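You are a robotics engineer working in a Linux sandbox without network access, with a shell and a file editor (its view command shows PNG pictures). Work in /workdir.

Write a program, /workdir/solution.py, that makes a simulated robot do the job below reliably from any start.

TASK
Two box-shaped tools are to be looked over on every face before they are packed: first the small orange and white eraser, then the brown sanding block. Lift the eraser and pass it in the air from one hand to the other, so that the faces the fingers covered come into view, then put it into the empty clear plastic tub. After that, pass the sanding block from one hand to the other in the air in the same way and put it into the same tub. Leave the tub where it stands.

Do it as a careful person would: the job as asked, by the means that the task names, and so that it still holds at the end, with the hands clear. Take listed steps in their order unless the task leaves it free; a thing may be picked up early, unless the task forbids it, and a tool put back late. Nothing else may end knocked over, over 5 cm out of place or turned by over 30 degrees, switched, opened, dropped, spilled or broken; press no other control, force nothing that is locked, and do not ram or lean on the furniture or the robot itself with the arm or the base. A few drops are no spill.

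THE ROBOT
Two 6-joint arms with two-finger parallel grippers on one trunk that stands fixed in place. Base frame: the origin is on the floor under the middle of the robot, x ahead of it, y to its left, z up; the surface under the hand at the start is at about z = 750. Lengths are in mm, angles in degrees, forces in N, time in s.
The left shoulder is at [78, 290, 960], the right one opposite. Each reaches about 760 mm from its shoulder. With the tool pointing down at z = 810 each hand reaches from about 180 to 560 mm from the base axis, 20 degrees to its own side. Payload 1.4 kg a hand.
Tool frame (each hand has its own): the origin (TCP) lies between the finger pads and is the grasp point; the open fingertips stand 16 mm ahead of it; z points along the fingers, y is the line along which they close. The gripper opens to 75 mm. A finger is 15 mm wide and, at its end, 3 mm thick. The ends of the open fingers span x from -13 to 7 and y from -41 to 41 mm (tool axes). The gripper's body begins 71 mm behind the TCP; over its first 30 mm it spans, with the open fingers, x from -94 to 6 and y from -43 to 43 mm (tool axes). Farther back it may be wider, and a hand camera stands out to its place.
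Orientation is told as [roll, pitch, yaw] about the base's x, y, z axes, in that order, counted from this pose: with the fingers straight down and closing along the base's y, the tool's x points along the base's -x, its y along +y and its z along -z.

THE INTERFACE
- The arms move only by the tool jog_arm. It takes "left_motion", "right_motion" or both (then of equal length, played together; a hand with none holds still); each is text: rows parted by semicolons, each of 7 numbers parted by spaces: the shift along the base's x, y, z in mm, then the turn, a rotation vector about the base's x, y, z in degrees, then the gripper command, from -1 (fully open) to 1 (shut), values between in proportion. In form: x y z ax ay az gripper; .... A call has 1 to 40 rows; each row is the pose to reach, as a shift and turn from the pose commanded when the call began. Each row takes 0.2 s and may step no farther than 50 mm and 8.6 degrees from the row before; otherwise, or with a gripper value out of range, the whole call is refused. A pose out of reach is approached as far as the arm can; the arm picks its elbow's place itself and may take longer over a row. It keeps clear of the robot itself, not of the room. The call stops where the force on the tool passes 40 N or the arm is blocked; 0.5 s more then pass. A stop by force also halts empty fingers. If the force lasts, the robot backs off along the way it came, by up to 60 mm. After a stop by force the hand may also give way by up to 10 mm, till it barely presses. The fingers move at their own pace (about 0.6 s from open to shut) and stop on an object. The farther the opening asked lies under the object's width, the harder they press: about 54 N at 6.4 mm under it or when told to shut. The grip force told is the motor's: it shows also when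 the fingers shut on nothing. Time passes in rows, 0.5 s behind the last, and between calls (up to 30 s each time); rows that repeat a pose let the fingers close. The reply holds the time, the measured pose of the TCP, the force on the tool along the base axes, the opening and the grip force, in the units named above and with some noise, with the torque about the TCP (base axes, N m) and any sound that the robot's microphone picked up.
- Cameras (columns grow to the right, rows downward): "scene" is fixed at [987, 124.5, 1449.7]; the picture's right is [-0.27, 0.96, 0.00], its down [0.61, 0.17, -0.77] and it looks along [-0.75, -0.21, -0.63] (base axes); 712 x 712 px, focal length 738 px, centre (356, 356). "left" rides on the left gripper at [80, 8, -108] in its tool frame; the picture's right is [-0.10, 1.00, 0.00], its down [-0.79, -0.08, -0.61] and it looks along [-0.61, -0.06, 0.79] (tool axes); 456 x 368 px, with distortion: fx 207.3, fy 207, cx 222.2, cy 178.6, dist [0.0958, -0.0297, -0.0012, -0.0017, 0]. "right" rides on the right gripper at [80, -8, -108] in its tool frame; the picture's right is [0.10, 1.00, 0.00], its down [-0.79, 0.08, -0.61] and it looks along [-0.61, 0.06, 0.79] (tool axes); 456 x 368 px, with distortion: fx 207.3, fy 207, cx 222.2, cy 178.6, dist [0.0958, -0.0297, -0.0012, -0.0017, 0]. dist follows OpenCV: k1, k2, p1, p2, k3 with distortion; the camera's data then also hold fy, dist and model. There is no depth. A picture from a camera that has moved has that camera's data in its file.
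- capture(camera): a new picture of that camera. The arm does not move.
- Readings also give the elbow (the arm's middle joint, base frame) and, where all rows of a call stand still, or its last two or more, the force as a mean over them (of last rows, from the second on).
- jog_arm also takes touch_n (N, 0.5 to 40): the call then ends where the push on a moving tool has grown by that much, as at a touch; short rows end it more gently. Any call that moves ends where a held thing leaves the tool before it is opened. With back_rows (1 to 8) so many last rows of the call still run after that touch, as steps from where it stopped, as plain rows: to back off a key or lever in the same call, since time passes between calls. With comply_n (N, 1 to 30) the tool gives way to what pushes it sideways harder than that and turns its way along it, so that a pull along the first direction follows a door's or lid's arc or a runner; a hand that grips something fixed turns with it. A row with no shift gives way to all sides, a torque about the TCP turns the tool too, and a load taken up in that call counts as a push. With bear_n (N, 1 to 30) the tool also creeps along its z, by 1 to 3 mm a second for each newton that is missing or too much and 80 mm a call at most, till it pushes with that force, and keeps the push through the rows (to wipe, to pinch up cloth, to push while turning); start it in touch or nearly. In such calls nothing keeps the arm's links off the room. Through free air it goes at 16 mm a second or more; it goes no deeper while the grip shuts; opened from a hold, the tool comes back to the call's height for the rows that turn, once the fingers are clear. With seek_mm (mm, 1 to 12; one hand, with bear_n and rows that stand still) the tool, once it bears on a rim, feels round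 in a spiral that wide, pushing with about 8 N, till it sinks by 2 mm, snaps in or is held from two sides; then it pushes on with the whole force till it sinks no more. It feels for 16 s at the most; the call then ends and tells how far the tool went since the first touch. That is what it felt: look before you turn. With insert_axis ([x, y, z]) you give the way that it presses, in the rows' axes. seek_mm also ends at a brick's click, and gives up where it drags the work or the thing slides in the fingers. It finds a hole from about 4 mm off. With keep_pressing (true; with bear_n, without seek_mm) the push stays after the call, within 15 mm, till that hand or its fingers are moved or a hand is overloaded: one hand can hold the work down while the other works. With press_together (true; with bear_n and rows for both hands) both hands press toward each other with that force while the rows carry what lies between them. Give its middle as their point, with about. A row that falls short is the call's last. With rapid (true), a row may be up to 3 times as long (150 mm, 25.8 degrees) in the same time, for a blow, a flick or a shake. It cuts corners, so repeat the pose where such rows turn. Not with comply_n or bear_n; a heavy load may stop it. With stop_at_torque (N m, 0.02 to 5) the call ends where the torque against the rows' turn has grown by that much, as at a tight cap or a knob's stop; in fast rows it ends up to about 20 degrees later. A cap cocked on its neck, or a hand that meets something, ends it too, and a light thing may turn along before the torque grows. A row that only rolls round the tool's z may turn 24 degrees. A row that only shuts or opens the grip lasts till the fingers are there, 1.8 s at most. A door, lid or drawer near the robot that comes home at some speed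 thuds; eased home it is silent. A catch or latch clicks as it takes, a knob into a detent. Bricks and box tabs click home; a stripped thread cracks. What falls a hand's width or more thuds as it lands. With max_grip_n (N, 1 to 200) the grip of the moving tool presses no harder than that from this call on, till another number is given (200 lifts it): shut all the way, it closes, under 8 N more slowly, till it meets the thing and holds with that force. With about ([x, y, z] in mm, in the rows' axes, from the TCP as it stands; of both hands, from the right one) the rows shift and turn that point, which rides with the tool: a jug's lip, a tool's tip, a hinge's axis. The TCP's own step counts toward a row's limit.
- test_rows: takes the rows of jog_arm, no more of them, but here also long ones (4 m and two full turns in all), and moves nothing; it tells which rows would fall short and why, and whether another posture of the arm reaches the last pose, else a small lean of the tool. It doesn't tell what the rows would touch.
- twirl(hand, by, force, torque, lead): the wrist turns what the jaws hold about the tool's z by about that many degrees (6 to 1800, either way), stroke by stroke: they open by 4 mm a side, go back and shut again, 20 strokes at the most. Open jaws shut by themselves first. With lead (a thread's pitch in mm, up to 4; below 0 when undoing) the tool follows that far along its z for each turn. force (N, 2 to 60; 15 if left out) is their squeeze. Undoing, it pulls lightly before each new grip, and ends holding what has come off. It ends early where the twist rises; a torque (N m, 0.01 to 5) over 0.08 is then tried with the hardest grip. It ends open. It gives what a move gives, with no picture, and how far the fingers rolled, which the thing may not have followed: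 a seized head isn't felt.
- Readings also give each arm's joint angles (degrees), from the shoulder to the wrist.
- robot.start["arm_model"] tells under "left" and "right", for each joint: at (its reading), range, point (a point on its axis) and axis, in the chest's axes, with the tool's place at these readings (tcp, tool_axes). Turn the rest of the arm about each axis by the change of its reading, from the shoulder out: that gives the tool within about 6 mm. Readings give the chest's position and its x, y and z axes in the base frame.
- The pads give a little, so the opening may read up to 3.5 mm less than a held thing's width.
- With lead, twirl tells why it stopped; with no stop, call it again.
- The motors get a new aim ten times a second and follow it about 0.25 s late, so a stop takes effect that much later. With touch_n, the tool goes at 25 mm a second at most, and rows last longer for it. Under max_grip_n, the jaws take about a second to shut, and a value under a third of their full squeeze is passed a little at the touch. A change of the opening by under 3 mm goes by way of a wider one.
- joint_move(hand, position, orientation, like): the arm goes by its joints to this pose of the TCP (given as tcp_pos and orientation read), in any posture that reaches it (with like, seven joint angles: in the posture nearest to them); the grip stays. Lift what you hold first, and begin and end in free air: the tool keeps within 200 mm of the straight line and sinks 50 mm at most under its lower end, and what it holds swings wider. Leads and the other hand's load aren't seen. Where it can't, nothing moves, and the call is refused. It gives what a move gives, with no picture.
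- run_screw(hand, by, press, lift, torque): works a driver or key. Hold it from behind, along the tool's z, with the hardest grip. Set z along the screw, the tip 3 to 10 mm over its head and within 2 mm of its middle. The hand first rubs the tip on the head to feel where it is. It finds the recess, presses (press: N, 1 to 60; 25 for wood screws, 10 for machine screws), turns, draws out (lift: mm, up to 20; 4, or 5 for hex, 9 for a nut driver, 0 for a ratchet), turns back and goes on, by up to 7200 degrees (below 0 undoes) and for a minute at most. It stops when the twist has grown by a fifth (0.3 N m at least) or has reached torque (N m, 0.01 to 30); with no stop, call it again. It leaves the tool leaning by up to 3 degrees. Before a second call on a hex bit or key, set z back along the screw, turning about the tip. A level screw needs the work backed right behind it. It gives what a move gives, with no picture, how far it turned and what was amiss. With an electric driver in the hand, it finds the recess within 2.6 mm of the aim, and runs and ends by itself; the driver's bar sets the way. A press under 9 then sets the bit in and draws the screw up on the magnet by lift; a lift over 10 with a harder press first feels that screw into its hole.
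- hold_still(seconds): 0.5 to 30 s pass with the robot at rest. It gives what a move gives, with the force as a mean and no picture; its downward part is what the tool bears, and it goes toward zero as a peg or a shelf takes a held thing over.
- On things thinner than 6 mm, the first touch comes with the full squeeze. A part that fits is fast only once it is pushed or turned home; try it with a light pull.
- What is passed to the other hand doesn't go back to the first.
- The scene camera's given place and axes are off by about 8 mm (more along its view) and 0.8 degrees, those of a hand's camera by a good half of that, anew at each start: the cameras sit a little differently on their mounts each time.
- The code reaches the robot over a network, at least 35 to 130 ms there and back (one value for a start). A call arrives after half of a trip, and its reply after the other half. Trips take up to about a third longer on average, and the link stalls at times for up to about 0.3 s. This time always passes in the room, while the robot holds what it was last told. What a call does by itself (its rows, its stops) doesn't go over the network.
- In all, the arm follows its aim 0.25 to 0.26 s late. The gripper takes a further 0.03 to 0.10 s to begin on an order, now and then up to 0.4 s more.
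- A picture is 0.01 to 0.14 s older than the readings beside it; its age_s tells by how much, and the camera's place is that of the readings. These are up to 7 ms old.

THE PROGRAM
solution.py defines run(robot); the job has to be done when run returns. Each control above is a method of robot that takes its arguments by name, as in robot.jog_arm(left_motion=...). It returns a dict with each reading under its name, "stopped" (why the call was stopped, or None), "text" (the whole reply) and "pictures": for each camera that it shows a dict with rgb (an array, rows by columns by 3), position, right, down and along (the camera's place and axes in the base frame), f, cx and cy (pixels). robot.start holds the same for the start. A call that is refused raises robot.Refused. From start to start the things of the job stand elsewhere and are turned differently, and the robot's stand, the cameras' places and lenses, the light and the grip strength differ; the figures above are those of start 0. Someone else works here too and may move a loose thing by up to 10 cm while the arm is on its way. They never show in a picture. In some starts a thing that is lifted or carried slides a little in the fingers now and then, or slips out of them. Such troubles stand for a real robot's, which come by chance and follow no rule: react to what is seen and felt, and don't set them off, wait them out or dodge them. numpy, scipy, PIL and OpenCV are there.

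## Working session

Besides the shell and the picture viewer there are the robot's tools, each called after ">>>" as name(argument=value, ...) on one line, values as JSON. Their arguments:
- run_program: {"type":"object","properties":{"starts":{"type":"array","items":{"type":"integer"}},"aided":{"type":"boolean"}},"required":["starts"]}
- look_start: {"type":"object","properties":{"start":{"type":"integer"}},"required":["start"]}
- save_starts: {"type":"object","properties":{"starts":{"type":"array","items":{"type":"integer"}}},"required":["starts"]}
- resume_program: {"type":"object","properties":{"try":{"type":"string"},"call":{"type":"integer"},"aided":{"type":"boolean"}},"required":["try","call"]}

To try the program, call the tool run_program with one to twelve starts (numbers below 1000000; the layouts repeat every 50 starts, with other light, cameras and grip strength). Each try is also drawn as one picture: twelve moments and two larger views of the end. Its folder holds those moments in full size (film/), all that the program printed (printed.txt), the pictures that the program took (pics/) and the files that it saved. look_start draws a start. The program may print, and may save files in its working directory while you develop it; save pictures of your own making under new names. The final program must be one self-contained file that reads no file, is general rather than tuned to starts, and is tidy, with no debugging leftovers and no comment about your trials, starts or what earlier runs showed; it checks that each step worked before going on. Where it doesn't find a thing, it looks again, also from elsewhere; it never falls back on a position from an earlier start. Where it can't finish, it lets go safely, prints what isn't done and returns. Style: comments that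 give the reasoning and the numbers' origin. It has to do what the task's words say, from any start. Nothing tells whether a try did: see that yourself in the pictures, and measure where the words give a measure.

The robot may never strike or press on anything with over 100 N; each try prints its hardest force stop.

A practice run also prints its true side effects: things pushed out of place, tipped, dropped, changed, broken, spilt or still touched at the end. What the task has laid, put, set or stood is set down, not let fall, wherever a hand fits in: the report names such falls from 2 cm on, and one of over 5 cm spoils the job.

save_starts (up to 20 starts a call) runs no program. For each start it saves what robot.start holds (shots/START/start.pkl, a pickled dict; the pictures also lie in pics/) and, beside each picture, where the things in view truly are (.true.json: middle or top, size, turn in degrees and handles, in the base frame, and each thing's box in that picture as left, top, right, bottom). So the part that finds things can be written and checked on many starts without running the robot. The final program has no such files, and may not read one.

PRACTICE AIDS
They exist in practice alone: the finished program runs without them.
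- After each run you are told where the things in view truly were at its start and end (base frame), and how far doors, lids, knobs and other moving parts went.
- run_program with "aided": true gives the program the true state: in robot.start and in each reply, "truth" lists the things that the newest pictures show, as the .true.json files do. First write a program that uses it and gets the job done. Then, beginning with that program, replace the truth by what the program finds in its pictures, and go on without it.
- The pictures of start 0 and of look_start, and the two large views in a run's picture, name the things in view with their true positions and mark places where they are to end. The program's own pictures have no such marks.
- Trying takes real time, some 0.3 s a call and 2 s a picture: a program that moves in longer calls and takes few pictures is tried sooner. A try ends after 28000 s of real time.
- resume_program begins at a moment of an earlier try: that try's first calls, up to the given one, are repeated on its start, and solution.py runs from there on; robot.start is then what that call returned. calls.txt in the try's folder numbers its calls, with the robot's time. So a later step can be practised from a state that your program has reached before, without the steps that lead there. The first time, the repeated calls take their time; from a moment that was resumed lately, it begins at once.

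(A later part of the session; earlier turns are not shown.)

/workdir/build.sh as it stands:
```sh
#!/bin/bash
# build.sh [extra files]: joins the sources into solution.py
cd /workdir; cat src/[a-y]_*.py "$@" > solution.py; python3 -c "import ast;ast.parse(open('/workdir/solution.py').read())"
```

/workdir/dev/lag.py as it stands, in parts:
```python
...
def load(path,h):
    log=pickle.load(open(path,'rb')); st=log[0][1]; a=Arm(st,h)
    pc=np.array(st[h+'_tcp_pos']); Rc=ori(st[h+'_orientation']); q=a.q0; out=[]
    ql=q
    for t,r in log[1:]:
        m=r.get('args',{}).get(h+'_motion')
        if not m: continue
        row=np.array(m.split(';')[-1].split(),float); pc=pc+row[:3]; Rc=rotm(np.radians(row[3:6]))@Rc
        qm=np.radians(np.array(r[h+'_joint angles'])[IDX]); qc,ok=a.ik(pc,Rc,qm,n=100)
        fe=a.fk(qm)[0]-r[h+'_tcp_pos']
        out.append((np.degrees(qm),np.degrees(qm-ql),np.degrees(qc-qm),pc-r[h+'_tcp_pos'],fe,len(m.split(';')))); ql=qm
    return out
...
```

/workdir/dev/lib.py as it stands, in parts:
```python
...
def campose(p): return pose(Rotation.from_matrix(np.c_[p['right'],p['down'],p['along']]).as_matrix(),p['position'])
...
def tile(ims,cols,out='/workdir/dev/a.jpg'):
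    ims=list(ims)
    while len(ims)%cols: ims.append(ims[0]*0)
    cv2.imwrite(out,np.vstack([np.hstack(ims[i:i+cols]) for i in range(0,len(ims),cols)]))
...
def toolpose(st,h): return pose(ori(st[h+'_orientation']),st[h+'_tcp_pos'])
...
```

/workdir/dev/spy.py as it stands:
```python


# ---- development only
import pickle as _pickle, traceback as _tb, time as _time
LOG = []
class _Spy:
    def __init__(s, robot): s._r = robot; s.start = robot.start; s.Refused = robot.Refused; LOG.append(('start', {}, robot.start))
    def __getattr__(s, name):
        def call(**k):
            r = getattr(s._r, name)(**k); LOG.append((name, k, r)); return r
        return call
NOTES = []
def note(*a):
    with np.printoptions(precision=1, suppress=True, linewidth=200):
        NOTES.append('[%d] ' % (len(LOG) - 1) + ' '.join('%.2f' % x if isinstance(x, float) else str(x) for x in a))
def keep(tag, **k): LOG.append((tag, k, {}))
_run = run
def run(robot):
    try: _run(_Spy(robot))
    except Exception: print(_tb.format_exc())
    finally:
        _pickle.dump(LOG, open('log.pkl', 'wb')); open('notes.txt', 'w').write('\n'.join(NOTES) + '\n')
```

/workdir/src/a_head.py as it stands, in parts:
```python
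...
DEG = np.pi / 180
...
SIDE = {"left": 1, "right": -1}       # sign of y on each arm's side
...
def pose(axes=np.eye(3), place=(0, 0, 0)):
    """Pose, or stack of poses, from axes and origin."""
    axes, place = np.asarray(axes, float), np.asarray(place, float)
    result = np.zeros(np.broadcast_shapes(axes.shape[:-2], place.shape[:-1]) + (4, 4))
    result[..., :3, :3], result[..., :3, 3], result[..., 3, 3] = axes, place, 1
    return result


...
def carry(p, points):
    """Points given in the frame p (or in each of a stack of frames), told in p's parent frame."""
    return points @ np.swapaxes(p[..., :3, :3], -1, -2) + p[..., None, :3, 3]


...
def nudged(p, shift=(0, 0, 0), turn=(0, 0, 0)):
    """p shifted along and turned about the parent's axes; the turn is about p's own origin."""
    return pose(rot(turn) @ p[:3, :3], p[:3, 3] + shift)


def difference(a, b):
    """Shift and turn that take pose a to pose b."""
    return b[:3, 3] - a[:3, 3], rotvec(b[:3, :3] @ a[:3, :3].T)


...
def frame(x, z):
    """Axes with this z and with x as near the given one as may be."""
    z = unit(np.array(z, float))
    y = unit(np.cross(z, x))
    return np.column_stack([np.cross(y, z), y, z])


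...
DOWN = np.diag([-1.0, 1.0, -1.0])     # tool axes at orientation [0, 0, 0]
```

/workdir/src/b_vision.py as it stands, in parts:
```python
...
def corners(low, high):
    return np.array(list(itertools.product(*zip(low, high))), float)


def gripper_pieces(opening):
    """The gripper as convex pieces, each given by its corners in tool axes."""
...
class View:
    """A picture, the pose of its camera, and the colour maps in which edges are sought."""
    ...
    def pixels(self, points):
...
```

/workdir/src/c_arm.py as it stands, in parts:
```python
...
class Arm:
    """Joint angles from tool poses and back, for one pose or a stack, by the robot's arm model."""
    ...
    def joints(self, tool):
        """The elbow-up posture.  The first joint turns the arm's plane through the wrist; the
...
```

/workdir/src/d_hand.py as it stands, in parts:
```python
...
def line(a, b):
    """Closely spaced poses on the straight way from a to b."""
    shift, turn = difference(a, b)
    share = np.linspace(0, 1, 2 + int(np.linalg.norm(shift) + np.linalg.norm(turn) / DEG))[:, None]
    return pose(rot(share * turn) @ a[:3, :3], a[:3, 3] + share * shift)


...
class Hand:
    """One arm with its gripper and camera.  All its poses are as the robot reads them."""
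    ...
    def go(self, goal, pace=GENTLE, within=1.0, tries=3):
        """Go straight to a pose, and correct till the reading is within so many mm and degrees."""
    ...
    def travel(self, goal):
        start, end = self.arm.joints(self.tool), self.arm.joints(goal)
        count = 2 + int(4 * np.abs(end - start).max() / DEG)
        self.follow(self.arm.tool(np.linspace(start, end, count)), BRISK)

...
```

```bash
cd /workdir; cut -c1-150 runs/006_start2/notes.txt; cd dev; cat > v_shape.py <<'E'
from lib import *
log=pickle.load(open('../runs/006_start2/log.pkl','rb')); ims=[]
for i,(n,k,r) in enumerate(log):
    if n!='shape': continue
    pic=log[i-1][2]['pictures']['scene']; v=View(pic,campose(pic)); T=k['tool']
    sc=2; im=cv2.resize((255*(pic['rgb'][...,::-1]/255.)**0.55).astype(np.uint8),None,fx=sc,fy=sc,interpolation=cv2.INTER_CUBIC)
    for p in gripper_pieces(k['opening'])+[corners((60,-21,-129),(100,21,-87))]:
        cv2.polylines(im,[cv2.convexHull(np.rint(v.pixels(carry(T,p))*sc).astype(np.int32))],True,(0,255,0),1)
    c=np.rint(v.pixels(carry(T,np.array([[-20,0,-80.]]))[0])*sc).astype(int)
    im=np.pad(im,((400,400),(400,400),(0,0)))
    ims.append(im[c[1]+400-290:c[1]+400+290,c[0]+400-290:c[0]+400+290])
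print(len(ims)); tile(ims,3)
E
python3 v_shape.py
```

```text
[2] right -0.96
[2] right 39.24
[8] right 36.63
[18] right 11.83
[24] right 13.89
[30] right -19.66
[31] left 45.28
[37] left 11.44
[41] left 35.18
[50] left 1.29
[50] left 1.73
[50] left -19.67
[53] 0 0 [-1.2 -2.   2.3] [0.1 0.3 0.1] want [  23.    86.6 -135.5   85.    30.3    9.6] err [-2.4  0.2 -5.   7.7 -1.1 -4. ]
[54] 0 1 [ 0.3  0.3 -3.4] [-0.3  0.1 -0.3] want [ 2.4 -0.2  5.  -7.7  1.1  4. ] err [ 0.9  3.8  1.2 -2.8  2.6  4.4]
[55] 0 2 [ 0.7 -0.7  3.9] [ 0.3 -0.5 -0.2] want [-0.9 -3.8 -1.2  2.8 -2.6 -4.4] err [-1.8 -4.2 -2.2  1.4 -2.  -0.4]
[56] 1 0 [-0.2 -0.  -5.2] [-0.3  0.1 -0.2] want [-18.5 -73.  141.6 -97.4 -34.7 -13. ] err [  0.8   0.7  10.6 -10.2   2.8   3.2]
[57] 1 1 [-0.5 -0.7  4.3] [ 0.2  0.2 -0. ] want [ -0.8  -0.7 -10.6  10.2  -2.8  -3.2] err [ -1.7   0.3 -10.   11.2  -2.3  -1.2]
[58] 1 2 [-0.1  1.1 -1.5] [ 0.  -0.2  0.2] want [  1.7  -0.3  10.  -11.2   2.3   1.2] err [ 1.5 -2.8  8.  -7.4  0.3  0. ]
[59] 2 0 [-1.1  0.1 -2.3] [-0.2  0.3  0.1] want [-11.3 -18.6  43.6 -23.9 -15.3   4.5] err [ 1.   0.7  4.4 -2.2  1.5  0.2]
[60] 2 1 [ 0.5 -0.3  4.4] [ 0.2  0.1 -0.1] want [-1.  -0.7 -4.4  2.2 -1.5 -0.2] err [ -1.3   1.3 -12.2  11.2  -2.1  -0. ]
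[61] 2 2 [ 0.1  0.5 -1.3] [-0.2 -0.3  0.1] want [  1.3  -1.3  12.2 -11.2   2.1   0. ] err [ 1.6 -3.2  7.8 -7.7  2.4  0.8]
[62] 3 0 [-2.   0.4  2. ] [0.2 0.3 0.1] want [  7.1  39.7 -81.6  59.5  16.4 -11. ] err [ 0.2 -2.2  0.1  4.9 -2.  -0.8]
[63] 3 1 [ 5.2  0.8 -2.1] [-0.  -0.9 -0. ] want [-0.2  2.2 -0.1 -4.9  2.   0.8] err [ 0.5  5.4 -6.6 -7.6  1.5  0.6]
[64] 3 2 [-6.7 -2.3 -1.6] [-0.1  1.6 -0.3] want [-0.5 -5.4  6.6  7.6 -1.5 -0.6] err [-2.6 -1.3  9.4  7.8 -1.8  0.4]
[65] 4 0 [ 2.9  0.6 -0.5] [-0.1 -0.7  0.4] want [-12.2 -85.7 144.8 -80.4  12.7 -11.5] err [ 1.5 -0.3  0.1 -7.2  2.2 -2.1]
[66] 4 1 [-4.3 -0.   0.3] [ 0.2  0.9 -0.2] want [-1.5  0.3 -0.1  7.2 -2.2  2.1] err [-0.6 -2.   4.3  6.1 -2.6  1.9]
[67] 4 2 [7.8 1.9 4.1] [ 0.1 -1.4  0.2] want [ 0.6  2.  -4.3 -6.1  2.6 -1.9] err [  1.7   4.1 -18.9   0.3   1.    0.1]
[68] 5 0 [-4.3  0.7  0.2] [0.  0.5 0.2] want [   0.4   97.9 -160.8   73.4  -33.9    1.7] err [ 1.4 -7.8 14.4 -2.1 -1.1 -0.9]
[69] 5 1 [ 1.6 -3.1  0.6] [-0.2  0.3 -0.4] want [ -1.4   7.8 -14.4   2.1   1.1   0.9] err [ -3.5   9.  -17.4  11.3   2.1   0.2]
[70] 5 2 [-0.1  1.  -4.3] [0.1 0.1 0.1] want [  3.5  -9.   17.4 -11.3  -2.1  -0.2] err [ 1.2  0.7  8.6 -8.7 -0.6 -0.1]
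[71] 6 0 [-0.5 -1.   2. ] [-0.1 -0.5  0.1] want [ -9.9 -95.9 145.2 -90.8  23.3  18.5] err [-0.5 -7.8  7.9 -5.2  1.6 -1.2]
[72] 6 1 [0.1 2.2 2.5] [0.4 0.3 0.2] want [ 0.5  7.8 -7.9  5.2 -1.6  1.2] err [  1.2   3.3 -11.    9.8  -4.5  -0.4]
[73] 6 2 [ 0.2 -1.4 -2.7] [-0.2  0.1 -0.2] want [-1.2 -3.3 11.  -9.8  4.5  0.4] err [-1.3  1.8  3.1 -3.9  1.9  1. ]
[74] 7 0 [-1.5  0.8  1.9] [ 0.1 -0.   0.2] want [  17.8   65.7 -110.4   80.8   -4.5   -0. ] err [ 1.1 -5.   4.4  0.  -1.  -0.9]
[75] 7 1 [ 0.4 -1.7 -0.7] [-0.2 -0.  -0.5] want [-1.1  5.  -4.4 -0.   1.   0.9] err [-1.8  0.3  1.  -1.4  2.   3.1]
[76] 7 2 [-3.   2.   0.2] [-0.1  0.8  0. ] want [ 1.8 -0.3 -1.   1.4 -2.  -3.1] err [ 2.9  1.8 -2.3  8.2 -0.2  2.8]
[77] 8 0 [-1.4 -1.1  1.2] [-0.   0.3  0.5] want [  16.4   69.6 -131.2   79.9   21.2   26.9] err [-0.7 -0.5 -1.   4.7 -0.3 -5.2]
[78] 8 1 [ 0.8  0.4 -4.8] [-0.   0.1 -0. ] want [ 0.7  0.5  1.  -4.7  0.3  5.2] err [ 0.2  3.8  4.3 -6.6 -0.2  0.7]
[79] 8 2 [-0.6 -0.1  4.2] [-0.3 -0.2 -0.1] want [-0.2 -3.8 -4.3  6.6  0.2 -0.7] err [ 1.  -2.2 -5.7  7.1  3.3  2.5]
[80] 9 0 [ 0.9 -1.  -2.8] [ 0.2 -0.4 -0.2] want [ -20.1  -77.1  144.3 -104.9  -21.3  -34. ] err [ -2.1  -3.   11.3 -12.   -1.6  -0.2]
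[81] 9 1 [-1.2  0.1  1.2] [-0.1  0.2  0.3] want [  2.1   3.  -11.3  12.    1.6   0.2] err [ 0.8 -0.2 -1.8  4.6  0.4 -2.3]
[82] 9 2 [ 0.4 -1.7 -2.2] [ 0.   0.1 -0.2] want [-0.8  0.2  1.8 -4.6 -0.4  2.3] err [-2.4  2.2  1.4 -2.2 -0.4 -0.5]
[83] 10 0 [-0.8  2.1  3.6] [0.1 0.1 0.3] want [ 19.4  26.5 -20.4  16.8  29.9  28.7] err [ 2.4  0.1 -8.2  9.2 -1.5 -0.8]
[84] 10 1 [ 0.1 -1.1 -4.8] [ 0.1  0.  -0.3] want [-2.4 -0.1  8.2 -9.2  1.5  0.8] err [ -2.1  -0.1  11.  -10.8  -1.4   0.7]
[85] 10 2 [-0.2  0.6  2.9] [-0.1  0.2  0.2] want [  2.1   0.1 -11.   10.8   1.4  -0.7] err [  1.    3.2 -11.9  11.2   0.2  -1.1]
[86] 11 0 [ 0.7 -0.9  3.6] [ 0.1 -0.5 -0.4] want [-13.3  -2.3  -0.2  -0.3 -36.2 -22.5] err [-1.8 -5.8  1.2 -0.8 -0.7  2.3]
[87] 11 1 [0.2 0.4 0.8] [-0.3 -0.3  0.3] want [ 1.8  5.8 -1.2  0.8  0.7 -2.3] err [ 1.8 -3.   2.8 -2.7  3.  -1.1]
[88] 11 2 [-3.1 -1.  -0.9] [-0.   1.1 -0.1] want [-1.8  3.  -2.8  2.7 -3.   1.1] err [-1.1  4.1 -3.4  9.9 -1.2 -0.1]
[89] 12 0 [-0.9 -0.3 -3.1] [0.2 0.1 0.1] want [ -1.9 -67.2  94.3 -64.7 -19.   38.9] err [-0.9 -1.2  9.5 -7.3 -2.  -1.6]
[90] 12 1 [-2.4  0.5 -0.1] [-0.4  0.6  0.4] want [ 0.9  1.2 -9.5  7.3  2.   1.6] err [ 2.4  1.2 -1.   6.   3.  -1.3]
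[91] 12 2 [ 0.3  0.3 -1.1] [ 0.4 -0.4 -0.4] want [-2.4 -1.2  1.  -6.  -3.   1.3] err [ -1.4  -5.   10.9 -10.6  -3.7   2.9]
[92] 13 0 [0.7 0.8 3.2] [-0.3  0.   0.2] want [  1.3  24.2 -45.2  24.5  28.8 -35.9] err [  2.1   3.9 -14.   10.9   3.    0.2]
[93] 13 1 [-0.9 -0.2 -3.9] [0.5 0.3 0. ] want [ -2.1  -3.9  14.  -10.9  -3.   -0.2] err [-2.   0.6  8.5 -6.6 -5.4 -1.9]
[94] 13 2 [0.3 0.2 4.2] [-0.3 -0.5  0.3] want [ 2.  -0.6 -8.5  6.6  5.4  1.9] err [ 1.9 -4.1 -2.9  2.9  3.8 -1.1]
[95] 14 0 [-0.5 -0.1  0.5] [ 0.1  0.2 -0.3] want [   7.6   83.5 -115.    65.2   -6.4  -15.4] err [-0.7  0.3 -1.3  2.5 -1.1  2.4]
[96] 14 1 [ 1.3  0.1 -2.3] [-0.1 -0.3 -0.2] want [ 0.7 -0.3  1.3 -2.5  1.1 -2.4] err [ 0.2 -0.9  6.2 -8.5  1.5  2.3]
[97] 14 2 [-1.1  0.8 -0.1] [0.2 0.6 0.3] want [-0.2  0.9 -6.2  8.5 -1.5 -2.3] err [ 0.6  5.  -7.9  8.2 -2.5 -2.4]
[98] 15 0 [ 1.2 -2.  -0.2] [-0.2 -0.4  0.2] want [ -9.  -36.1  50.3 -21.9   5.3  30.6] err [-1.4 -2.8  4.8 -6.   3.  -2.9]
[99] 15 1 [-2.   2.1  0.8] [ 0.3  0.4 -0.1] want [ 1.4  2.8 -4.8  6.  -3.   2.9] err [ 1.6 -0.2 -0.6  4.6 -3.6  2.1]
[100] 15 2 [ 0.9 -2.1 -2.6] [-0.3 -0.1 -0.3] want [-1.6  0.2  0.6 -4.6  3.6 -2.1] err [-1.8  0.2  5.4 -6.4  3.4  1.7]
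[101] 16 0 [0.9 0.8 1.7] [-0.  -0.3  0.1] want [  3.5 -53.2 115.6 -93.1 -11.6 -48.2] err [ 1.2 -1.3 -1.9  0.1  0.9 -0.1]
[102] 16 1 [-1.5 -0.7 -1.3] [ 0.1  0.4 -0.1] want [-1.2  1.3  1.9 -0.1 -0.9  0.1] err [-1.3  0.1  3.5  0.  -1.9 -0.6]
[103] 16 2 [3.6 1.5 1.8] [ 0.2 -0.7  0.1] want [ 1.3 -0.1 -3.5 -0.   1.9  0.6] err [ 1.   1.5 -7.7 -1.2 -0.7 -0.3]
[104] 17 0 [-3.3 -1.9 -0.5] [-0.3  0.8  0.1] want [ -1.1  14.1 -58.9  63.5   5.8  41.1] err [-1.1 -0.5  3.2  5.4  1.5 -2.2]
[105] 17 1 [3.3 2.6 0. ] [ 0.3 -0.7 -0.2] want [ 1.1  0.5 -3.2 -5.4 -1.5  2.2] err [ 1.8  1.2 -3.3 -5.7 -1.6  3.6]
[106] 17 2 [-6.7 -2.5 -2.3] [-0.5  1.4  0. ] want [-1.8 -1.2  3.3  5.7  1.6 -3.6] err [-0.9 -3.3 13.2  4.4  2.5 -1.1]
[107] 18 0 [3.1 0.9 3.2] [ 0.3 -0.8 -0.4] want [  -2.7   69.4 -108.1   27.4   -3.7  -43.2] err [-0.5 -0.6 -7.5 -0.4 -1.9  4. ]
[108] 18 1 [-1.5 -1.4 -1.6] [-0.2  0.4  0.1] want [ 0.5  0.6  7.5  0.4  1.9 -4. ] err [-0.6 -0.5  5.3 -0.7  1.8 -2.1]
[109] 18 2 [0.9 2.6 0.5] [0.5 0.1 0.4] want [ 0.6  0.5 -5.3  0.7 -1.8  2.1] err [  1.5   5.9 -11.9   6.3  -4.9  -1.9]
[110] 19 0 [ 1.4 -1.  -2. ] [-0.3 -0.6  0.2] want [  1.3 -73.  121.3 -53.4   5.3  23.7] err [ -0.1  -2.9   8.7 -11.    3.3  -2.5]
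[111] 19 1 [-1.5  1.2  0.4] [ 0.1  0.2 -0.1] want [ 0.1  2.9 -8.7 11.  -3.3  2.5] err [ 1.  -1.3  1.7  1.8 -1.6  1.7]
[112] 19 2 [ 2.9 -1.8  0.8] [-0.3 -0.6 -0.2] want [-1.   1.3 -1.7 -1.8  1.6 -1.7] err [-1.7  1.2 -4.9 -1.5  3.4 -0.1]
9
```

View /workdir/dev/a.jpg

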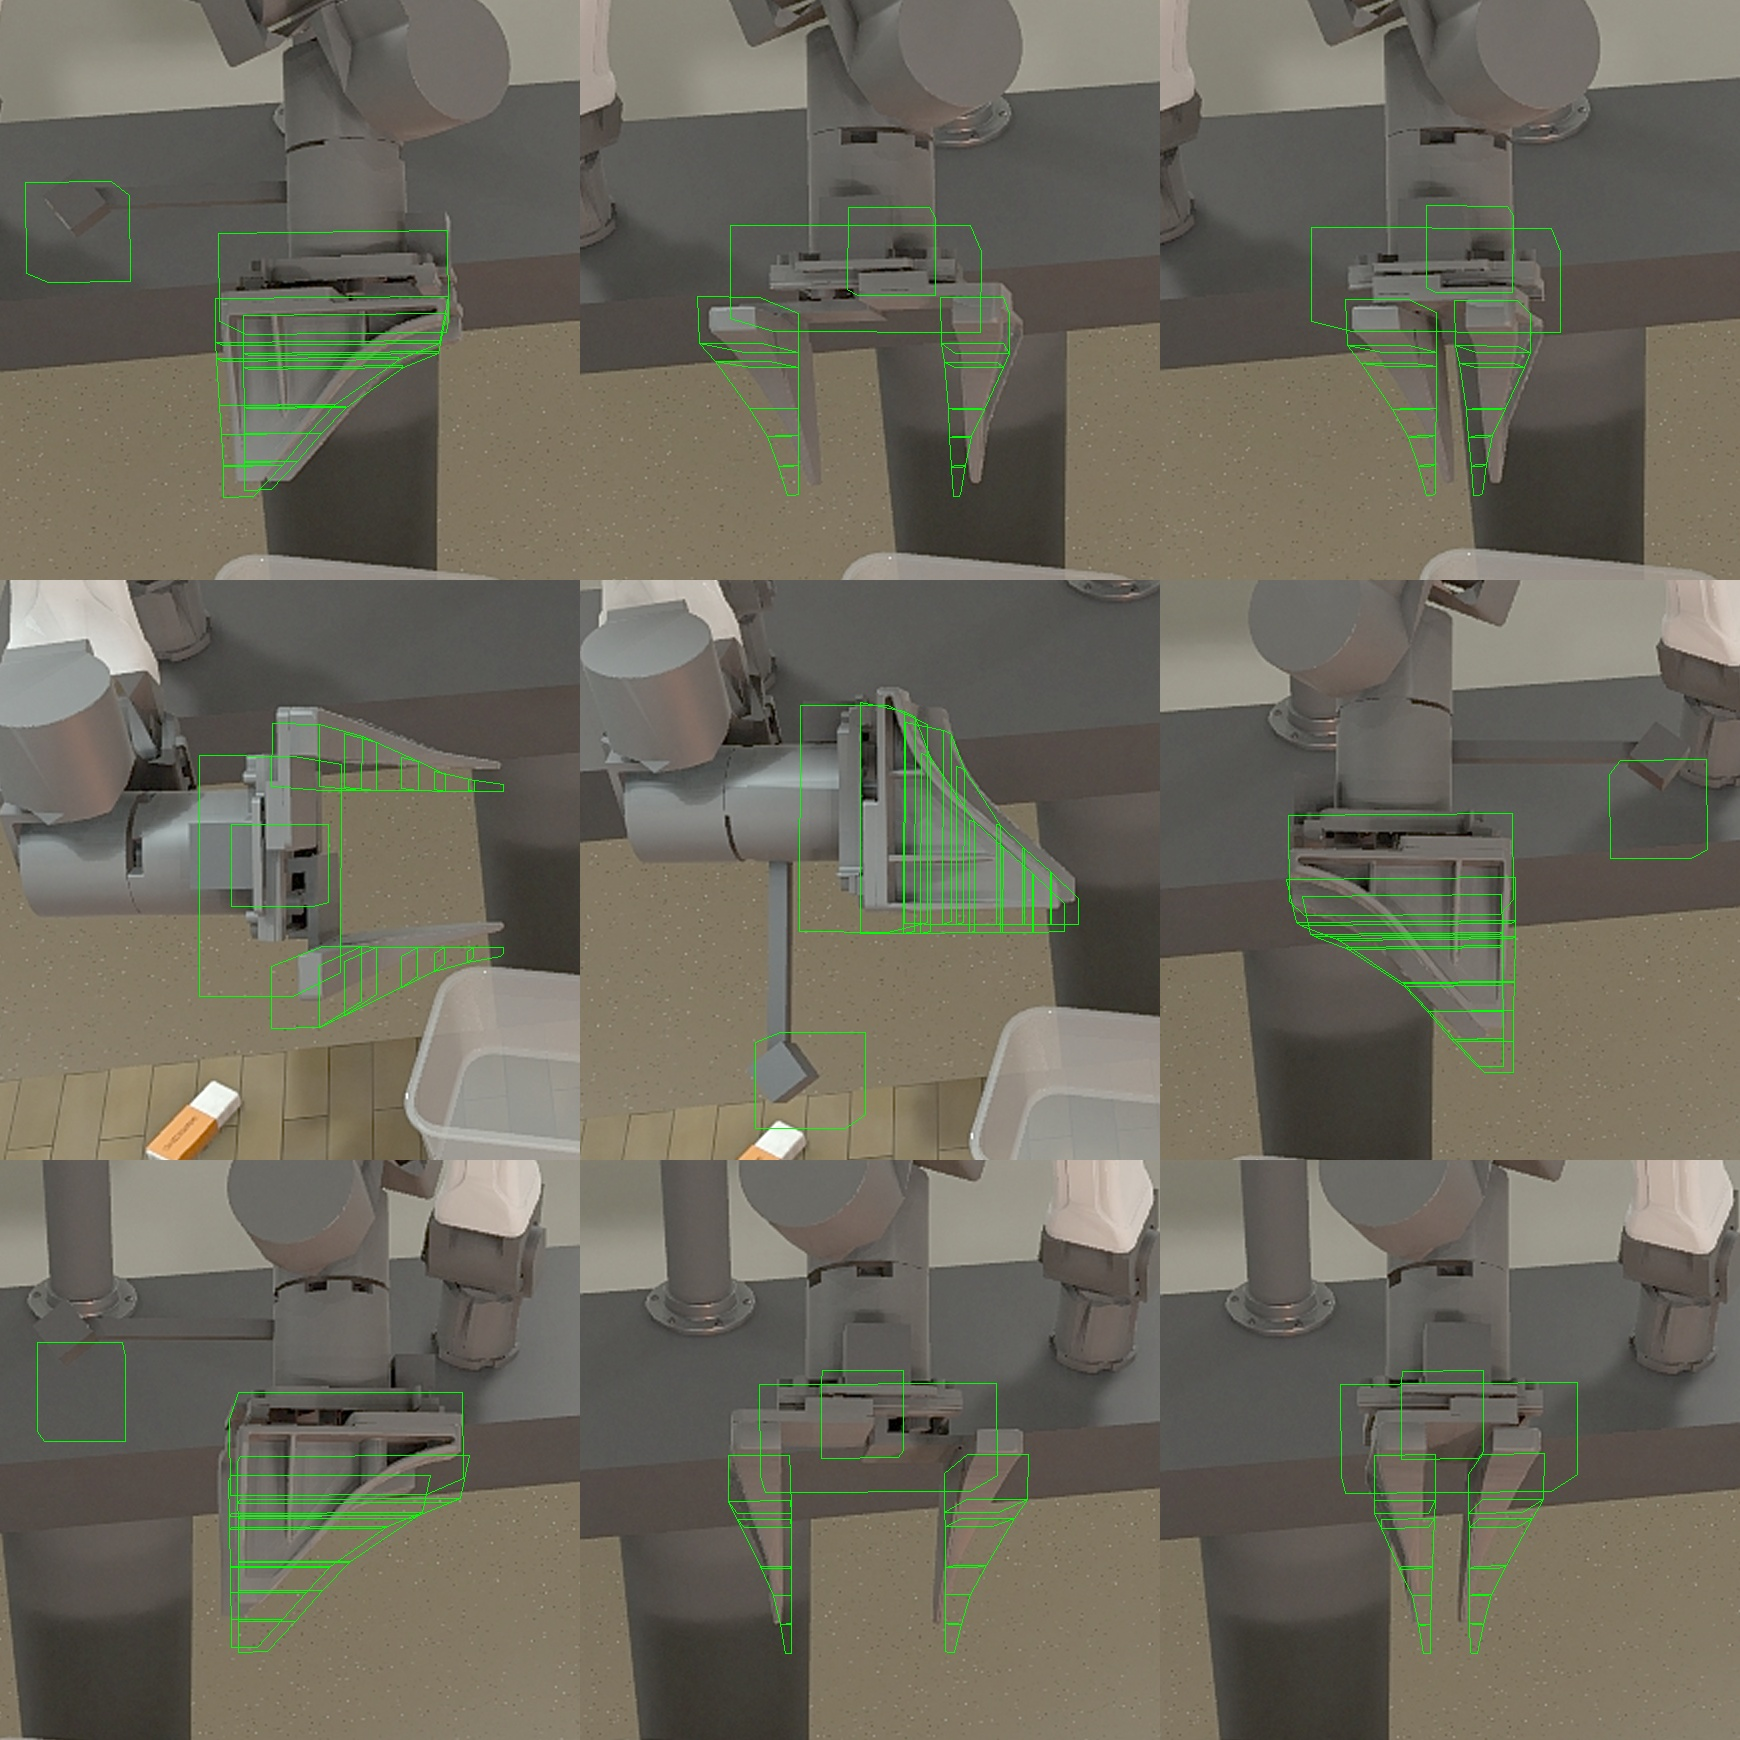

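```bash
cd /workdir/dev; cat > lag2.py <<'E'
from lib import *
import matplotlib; matplotlib.use('Agg'); import matplotlib.pyplot as plt
log=pickle.load(open('../runs/006_start2/log.pkl','rb')); st=log[0][2]; h='right'; A=Arm(st,h)
cmd=toolpose(st,h); C=[];M=[]
for i,(n,k,r) in enumerate(log):
    if n=='jog_arm' and h+'_motion' in k:
        row=np.array(k[h+'_motion'].split(';')[-1].split(),float); cmd=nudged(cmd,row[:3],row[3:6]*DEG)
        if i>=52: C.append(A.joints(cmd)/DEG); M.append(np.array(r[h+'_joint angles'])[Arm.JOINTS])
C=np.array(C);M=np.array(M); lag=C-M; dM=np.diff(M,axis=0); dC=np.diff(C,axis=0)
fig,ax=plt.subplots(2,6,figsize=(22,8))
for j in range(6):
    ax[0,j].plot(dM[:,j].clip(-2,2),lag[1:,j],'o'); ax[0,j].grid(); ax[0,j].set_title('J%d lag vs moved'%(j+1))
    ax[1,j].plot(dC[:,j].clip(-4,4),(dC-dM)[:,j],'o'); ax[1,j].grid(); ax[1,j].set_title('lost vs asked')
plt.tight_layout(); plt.savefig('a.png',dpi=80)
E
python3 lag2.py
```

```text
Traceback (most recent call last):
  File "/workdir/dev/lag2.py", line 2, in <module>
    import matplotlib; matplotlib.use('Agg'); import matplotlib.pyplot as plt
    ^^^^^^^^^^^^^^^^^
ModuleNotFoundError: No module named 'matplotlib'
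```

View /workdir/dev/a.png

```text
The path /workdir/dev/a.png does not exist. Please provide a valid path.
```

```bash
cd /workdir/dev; cat >> lib.py <<'E'
def scatter(x,y,title,w=330,h=330):
    im=np.full((h,w,3),255,np.uint8); x=np.array(x,float);y=np.array(y,float)
    x0,x1,y0,y1=x.min(),x.max(),y.min(),y.max(); f=lambda a,b:(int(30+(a-x0)/(x1-x0+1e-9)*(w-45)),int(h-25-(b-y0)/(y1-y0+1e-9)*(h-55)))
    cv2.line(im,f(0,y0),f(0,y1),(200,200,200)); cv2.line(im,f(x0,0),f(x1,0),(200,200,200))
    for a,b in zip(x,y): cv2.circle(im,f(a,b),3,(180,0,0),-1)
    for t,p in ((title,(60,14)),('%.2f'%y1,(0,30)),('%.2f'%y0,(0,h-25)),('%.1f'%x0,(25,h-5)),('%.1f'%x1,(w-40,h-5))): cv2.putText(im,t,p,0,0.45,(0,0,0))
    return cv2.rectangle(im,(0,0),(w-1,h-1),(0,0,0))
E
sed -i '/matplotlib/d; /^fig/,$d' lag2.py; cat >> lag2.py <<'E'
tile([scatter(dM[:,j].clip(-2,2),lag[1:,j],'J%d lag vs moved'%(j+1)) for j in range(6)]+[scatter(dC[:,j].clip(-4,4),(dC-dM)[:,j],'lost vs asked') for j in range(6)],6)
E
python3 lag2.py
```

```text
(no output)
```

View /workdir/dev/a.jpg

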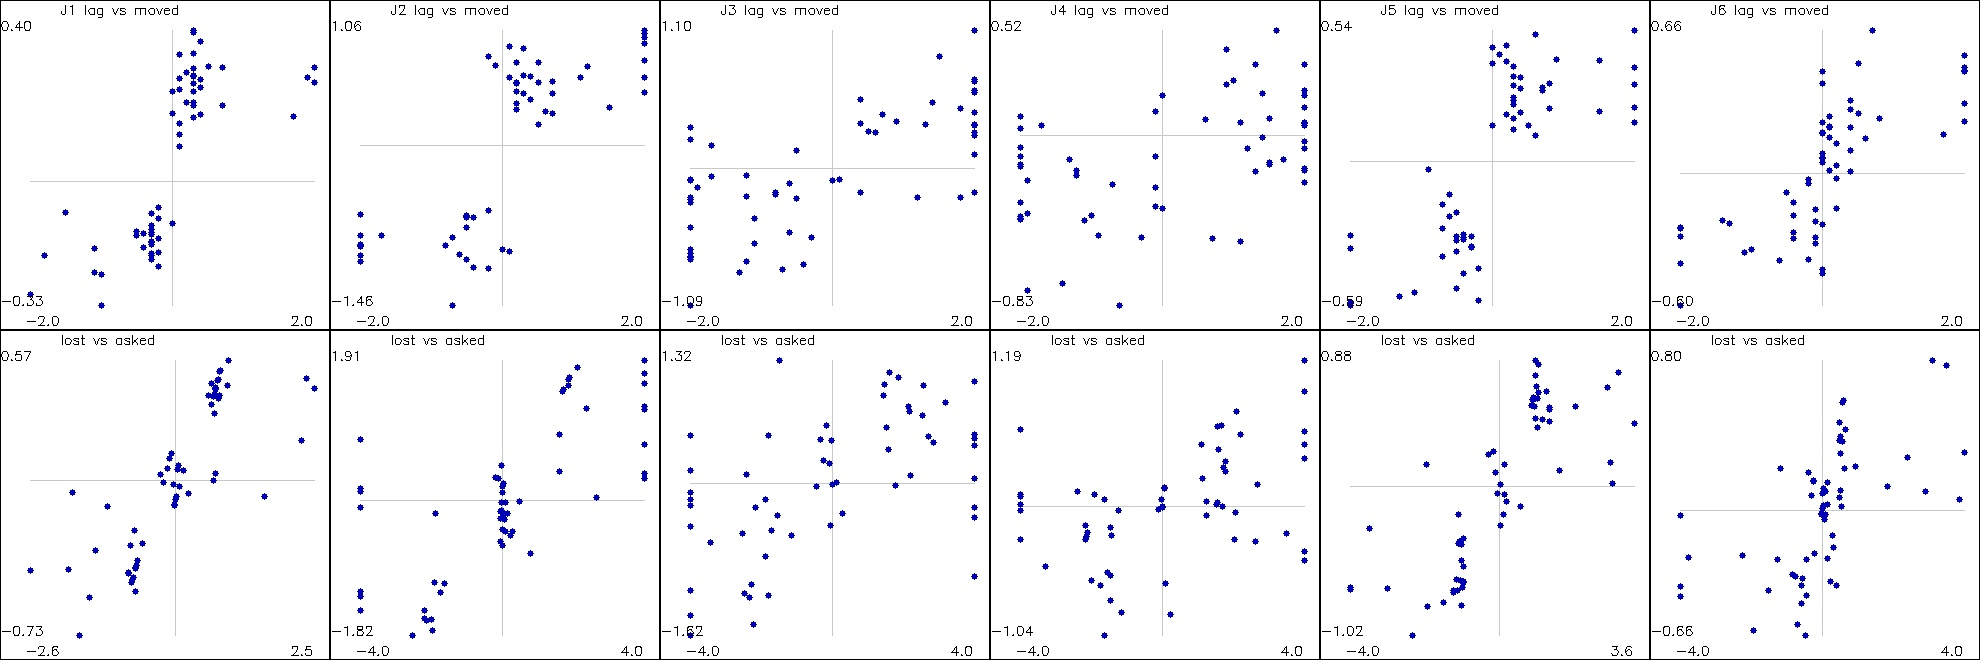

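```bash
cd /workdir; sed -i 's/^PLAY = .*/PLAY = np.array([0.2, 0.7, 0.35, 0.2, 0.3, 0.2]) * DEG/' src/d_hand.py; cat > dev/p_play.py <<'E'

def run(robot):
    H={h:Hand(robot,h) for h in SIDE}
    for h in H: H[h].travel(pose(DOWN,(300,460*SIDE[h],1000)))
    for h,g in (('right',pose(DOWN,(440,-230,870))),('left',pose(frame((0.03,-0.6,0.8),(0.08,-0.79,-0.6)),(500,220,950)))):
      hand=H[h]; hand.travel(g)
      for pace in (8,2):
        rng=np.random.default_rng(1); E=[]
        for k in range(12):
            t=nudged(g,rng.normal(size=3)*(2 if k%2 else 7),rng.normal(size=3)*DEG*(1 if k%2 else 2)); e=[]
            for i in range(3):
                hand.go(t,pace=pace,tries=1,within=0.01); s,u=difference(t,hand.tool); e.append([*s,np.linalg.norm(u)/DEG])
            E.append(e)
        a=hand.tool; hand.reply=robot.hold_still(seconds=2); 
        note(h,pace,'rms',np.sqrt((np.array(E)**2).mean(0)).tolist() and np.sqrt((np.array(E)**2).mean(0)).ravel(),'creep',difference(a,hand.tool)[0])
      hand.travel(pose(DOWN,(300,460*SIDE[h],1000)))
E
./build.sh dev/p_play.py dev/spy.py
```

```text
(no output)
```

>>> run_program(starts=[2,4,5], aided=true)

```text
start 2: the program ran to its end; ended at 212 s after 154 calls; force stops 0; side effects: none; picture: runs/007_start2/film.png
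truly, at the start (base frame, mm): eraser middle [445.0, -271.0, 756.0], turned 143.0 degrees; scrap tub middle [475.0, -34.0, 785.0], turned 75.0 degrees; sanding block middle [547.0, 263.0, 765.0], turned -150.0 degrees
truly, at the end (base frame, mm): eraser middle [445.0, -271.0, 756.0], turned 143.0 degrees; scrap tub middle [475.0, -34.0, 785.0], turned 75.0 degrees; sanding block middle [547.0, 263.0, 765.0], turned -150.0 degrees; unpainted foam flower head middle [619.0, 661.0, 759.0], turned 104.0 degrees

start 4: the program ran to its end; ended at 202 s after 154 calls; force stops 0; side effects: none; picture: runs/007_start4/film.png
truly, at the start (base frame, mm): eraser middle [466.0, -195.0, 756.0], turned -94.0 degrees; scrap tub middle [566.0, -18.0, 785.0], turned 2.0 degrees; sanding block middle [457.0, 200.0, 765.0], turned 117.0 degrees
truly, at the end (base frame, mm): eraser middle [466.0, -195.0, 756.0], turned -94.0 degrees; scrap tub middle [566.0, -18.0, 785.0], turned 2.0 degrees; sanding block middle [457.0, 200.0, 765.0], turned 117.0 degrees

start 5: the program ran to its end; ended at 202 s after 154 calls; force stops 0; side effects: none; picture: runs/007_start5/film.png
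truly, at the start (base frame, mm): eraser middle [460.0, -291.0, 756.0], turned 122.0 degrees; scrap tub middle [490.0, -33.0, 785.0], turned 12.0 degrees; sanding block middle [507.0, 150.0, 765.0], turned 78.0 degrees
truly, at the end (base frame, mm): eraser middle [460.0, -291.0, 756.0], turned 122.0 degrees; scrap tub middle [490.0, -33.0, 785.0], turned 12.0 degrees; sanding block middle [507.0, 150.0, 765.0], turned 78.0 degrees
```

```bash
cd /workdir; cat runs/007_*/notes.txt
```

```text
[40] right 8 rms [1.  0.8 1.4 0.4 0.9 0.6 0.6 0.3 1.1 0.6 1.  0.4] creep [-0.1 -0.1 -0.1]
[77] right 2 rms [0.8 0.7 1.1 0.3 1.  0.6 1.2 0.3 1.2 0.8 1.1 0.4] creep [-0.2 -0.2 -0.2]
[116] left 8 rms [1.3 1.1 1.5 0.7 1.2 0.7 1.3 0.5 0.8 0.7 1.3 0.3] creep [ 0.3 -0.1 -0.3]
[153] left 2 rms [1.2 1.2 1.8 0.7 0.8 0.5 1.4 0.4 1.1 0.6 1.6 0.5] creep [ 0.  -0.1  0. ]
[40] right 8 rms [1.2 1.2 0.8 0.5 0.5 0.5 1.  0.3 1.1 1.  0.7 0.3] creep [0.3 0.  0.2]
[77] right 2 rms [1.1 0.9 1.3 0.4 1.  0.8 0.8 0.3 1.2 1.  1.3 0.4] creep [-0.2 -0.1  0. ]
[116] left 8 rms [1.2 0.8 2.3 0.6 0.9 0.4 1.  0.4 1.  1.  1.  0.4] creep [0.1 0.  0.1]
[153] left 2 rms [1.2 0.7 1.7 0.7 1.2 0.5 1.3 0.4 1.1 1.3 1.5 0.5] creep [ 0.  -0.1  0. ]
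[40] right 8 rms [1.1 1.3 1.1 0.5 0.8 0.5 0.9 0.3 1.2 0.7 0.7 0.3] creep [ 1.1 -0.5  1.5]
[77] right 2 rms [0.9 0.8 0.8 0.4 0.5 0.7 0.6 0.3 0.9 1.  0.9 0.4] creep [-0.2  0.  -0.1]
[116] left 8 rms [0.8 0.9 1.2 0.4 0.7 0.6 1.1 0.3 0.7 1.2 0.7 0.4] creep [ 0.  -0.1  0.1]
[153] left 2 rms [0.4 0.8 1.  0.6 1.  0.7 1.2 0.5 0.8 1.  0.9 0.5] creep [0.  0.2 0.5]
```

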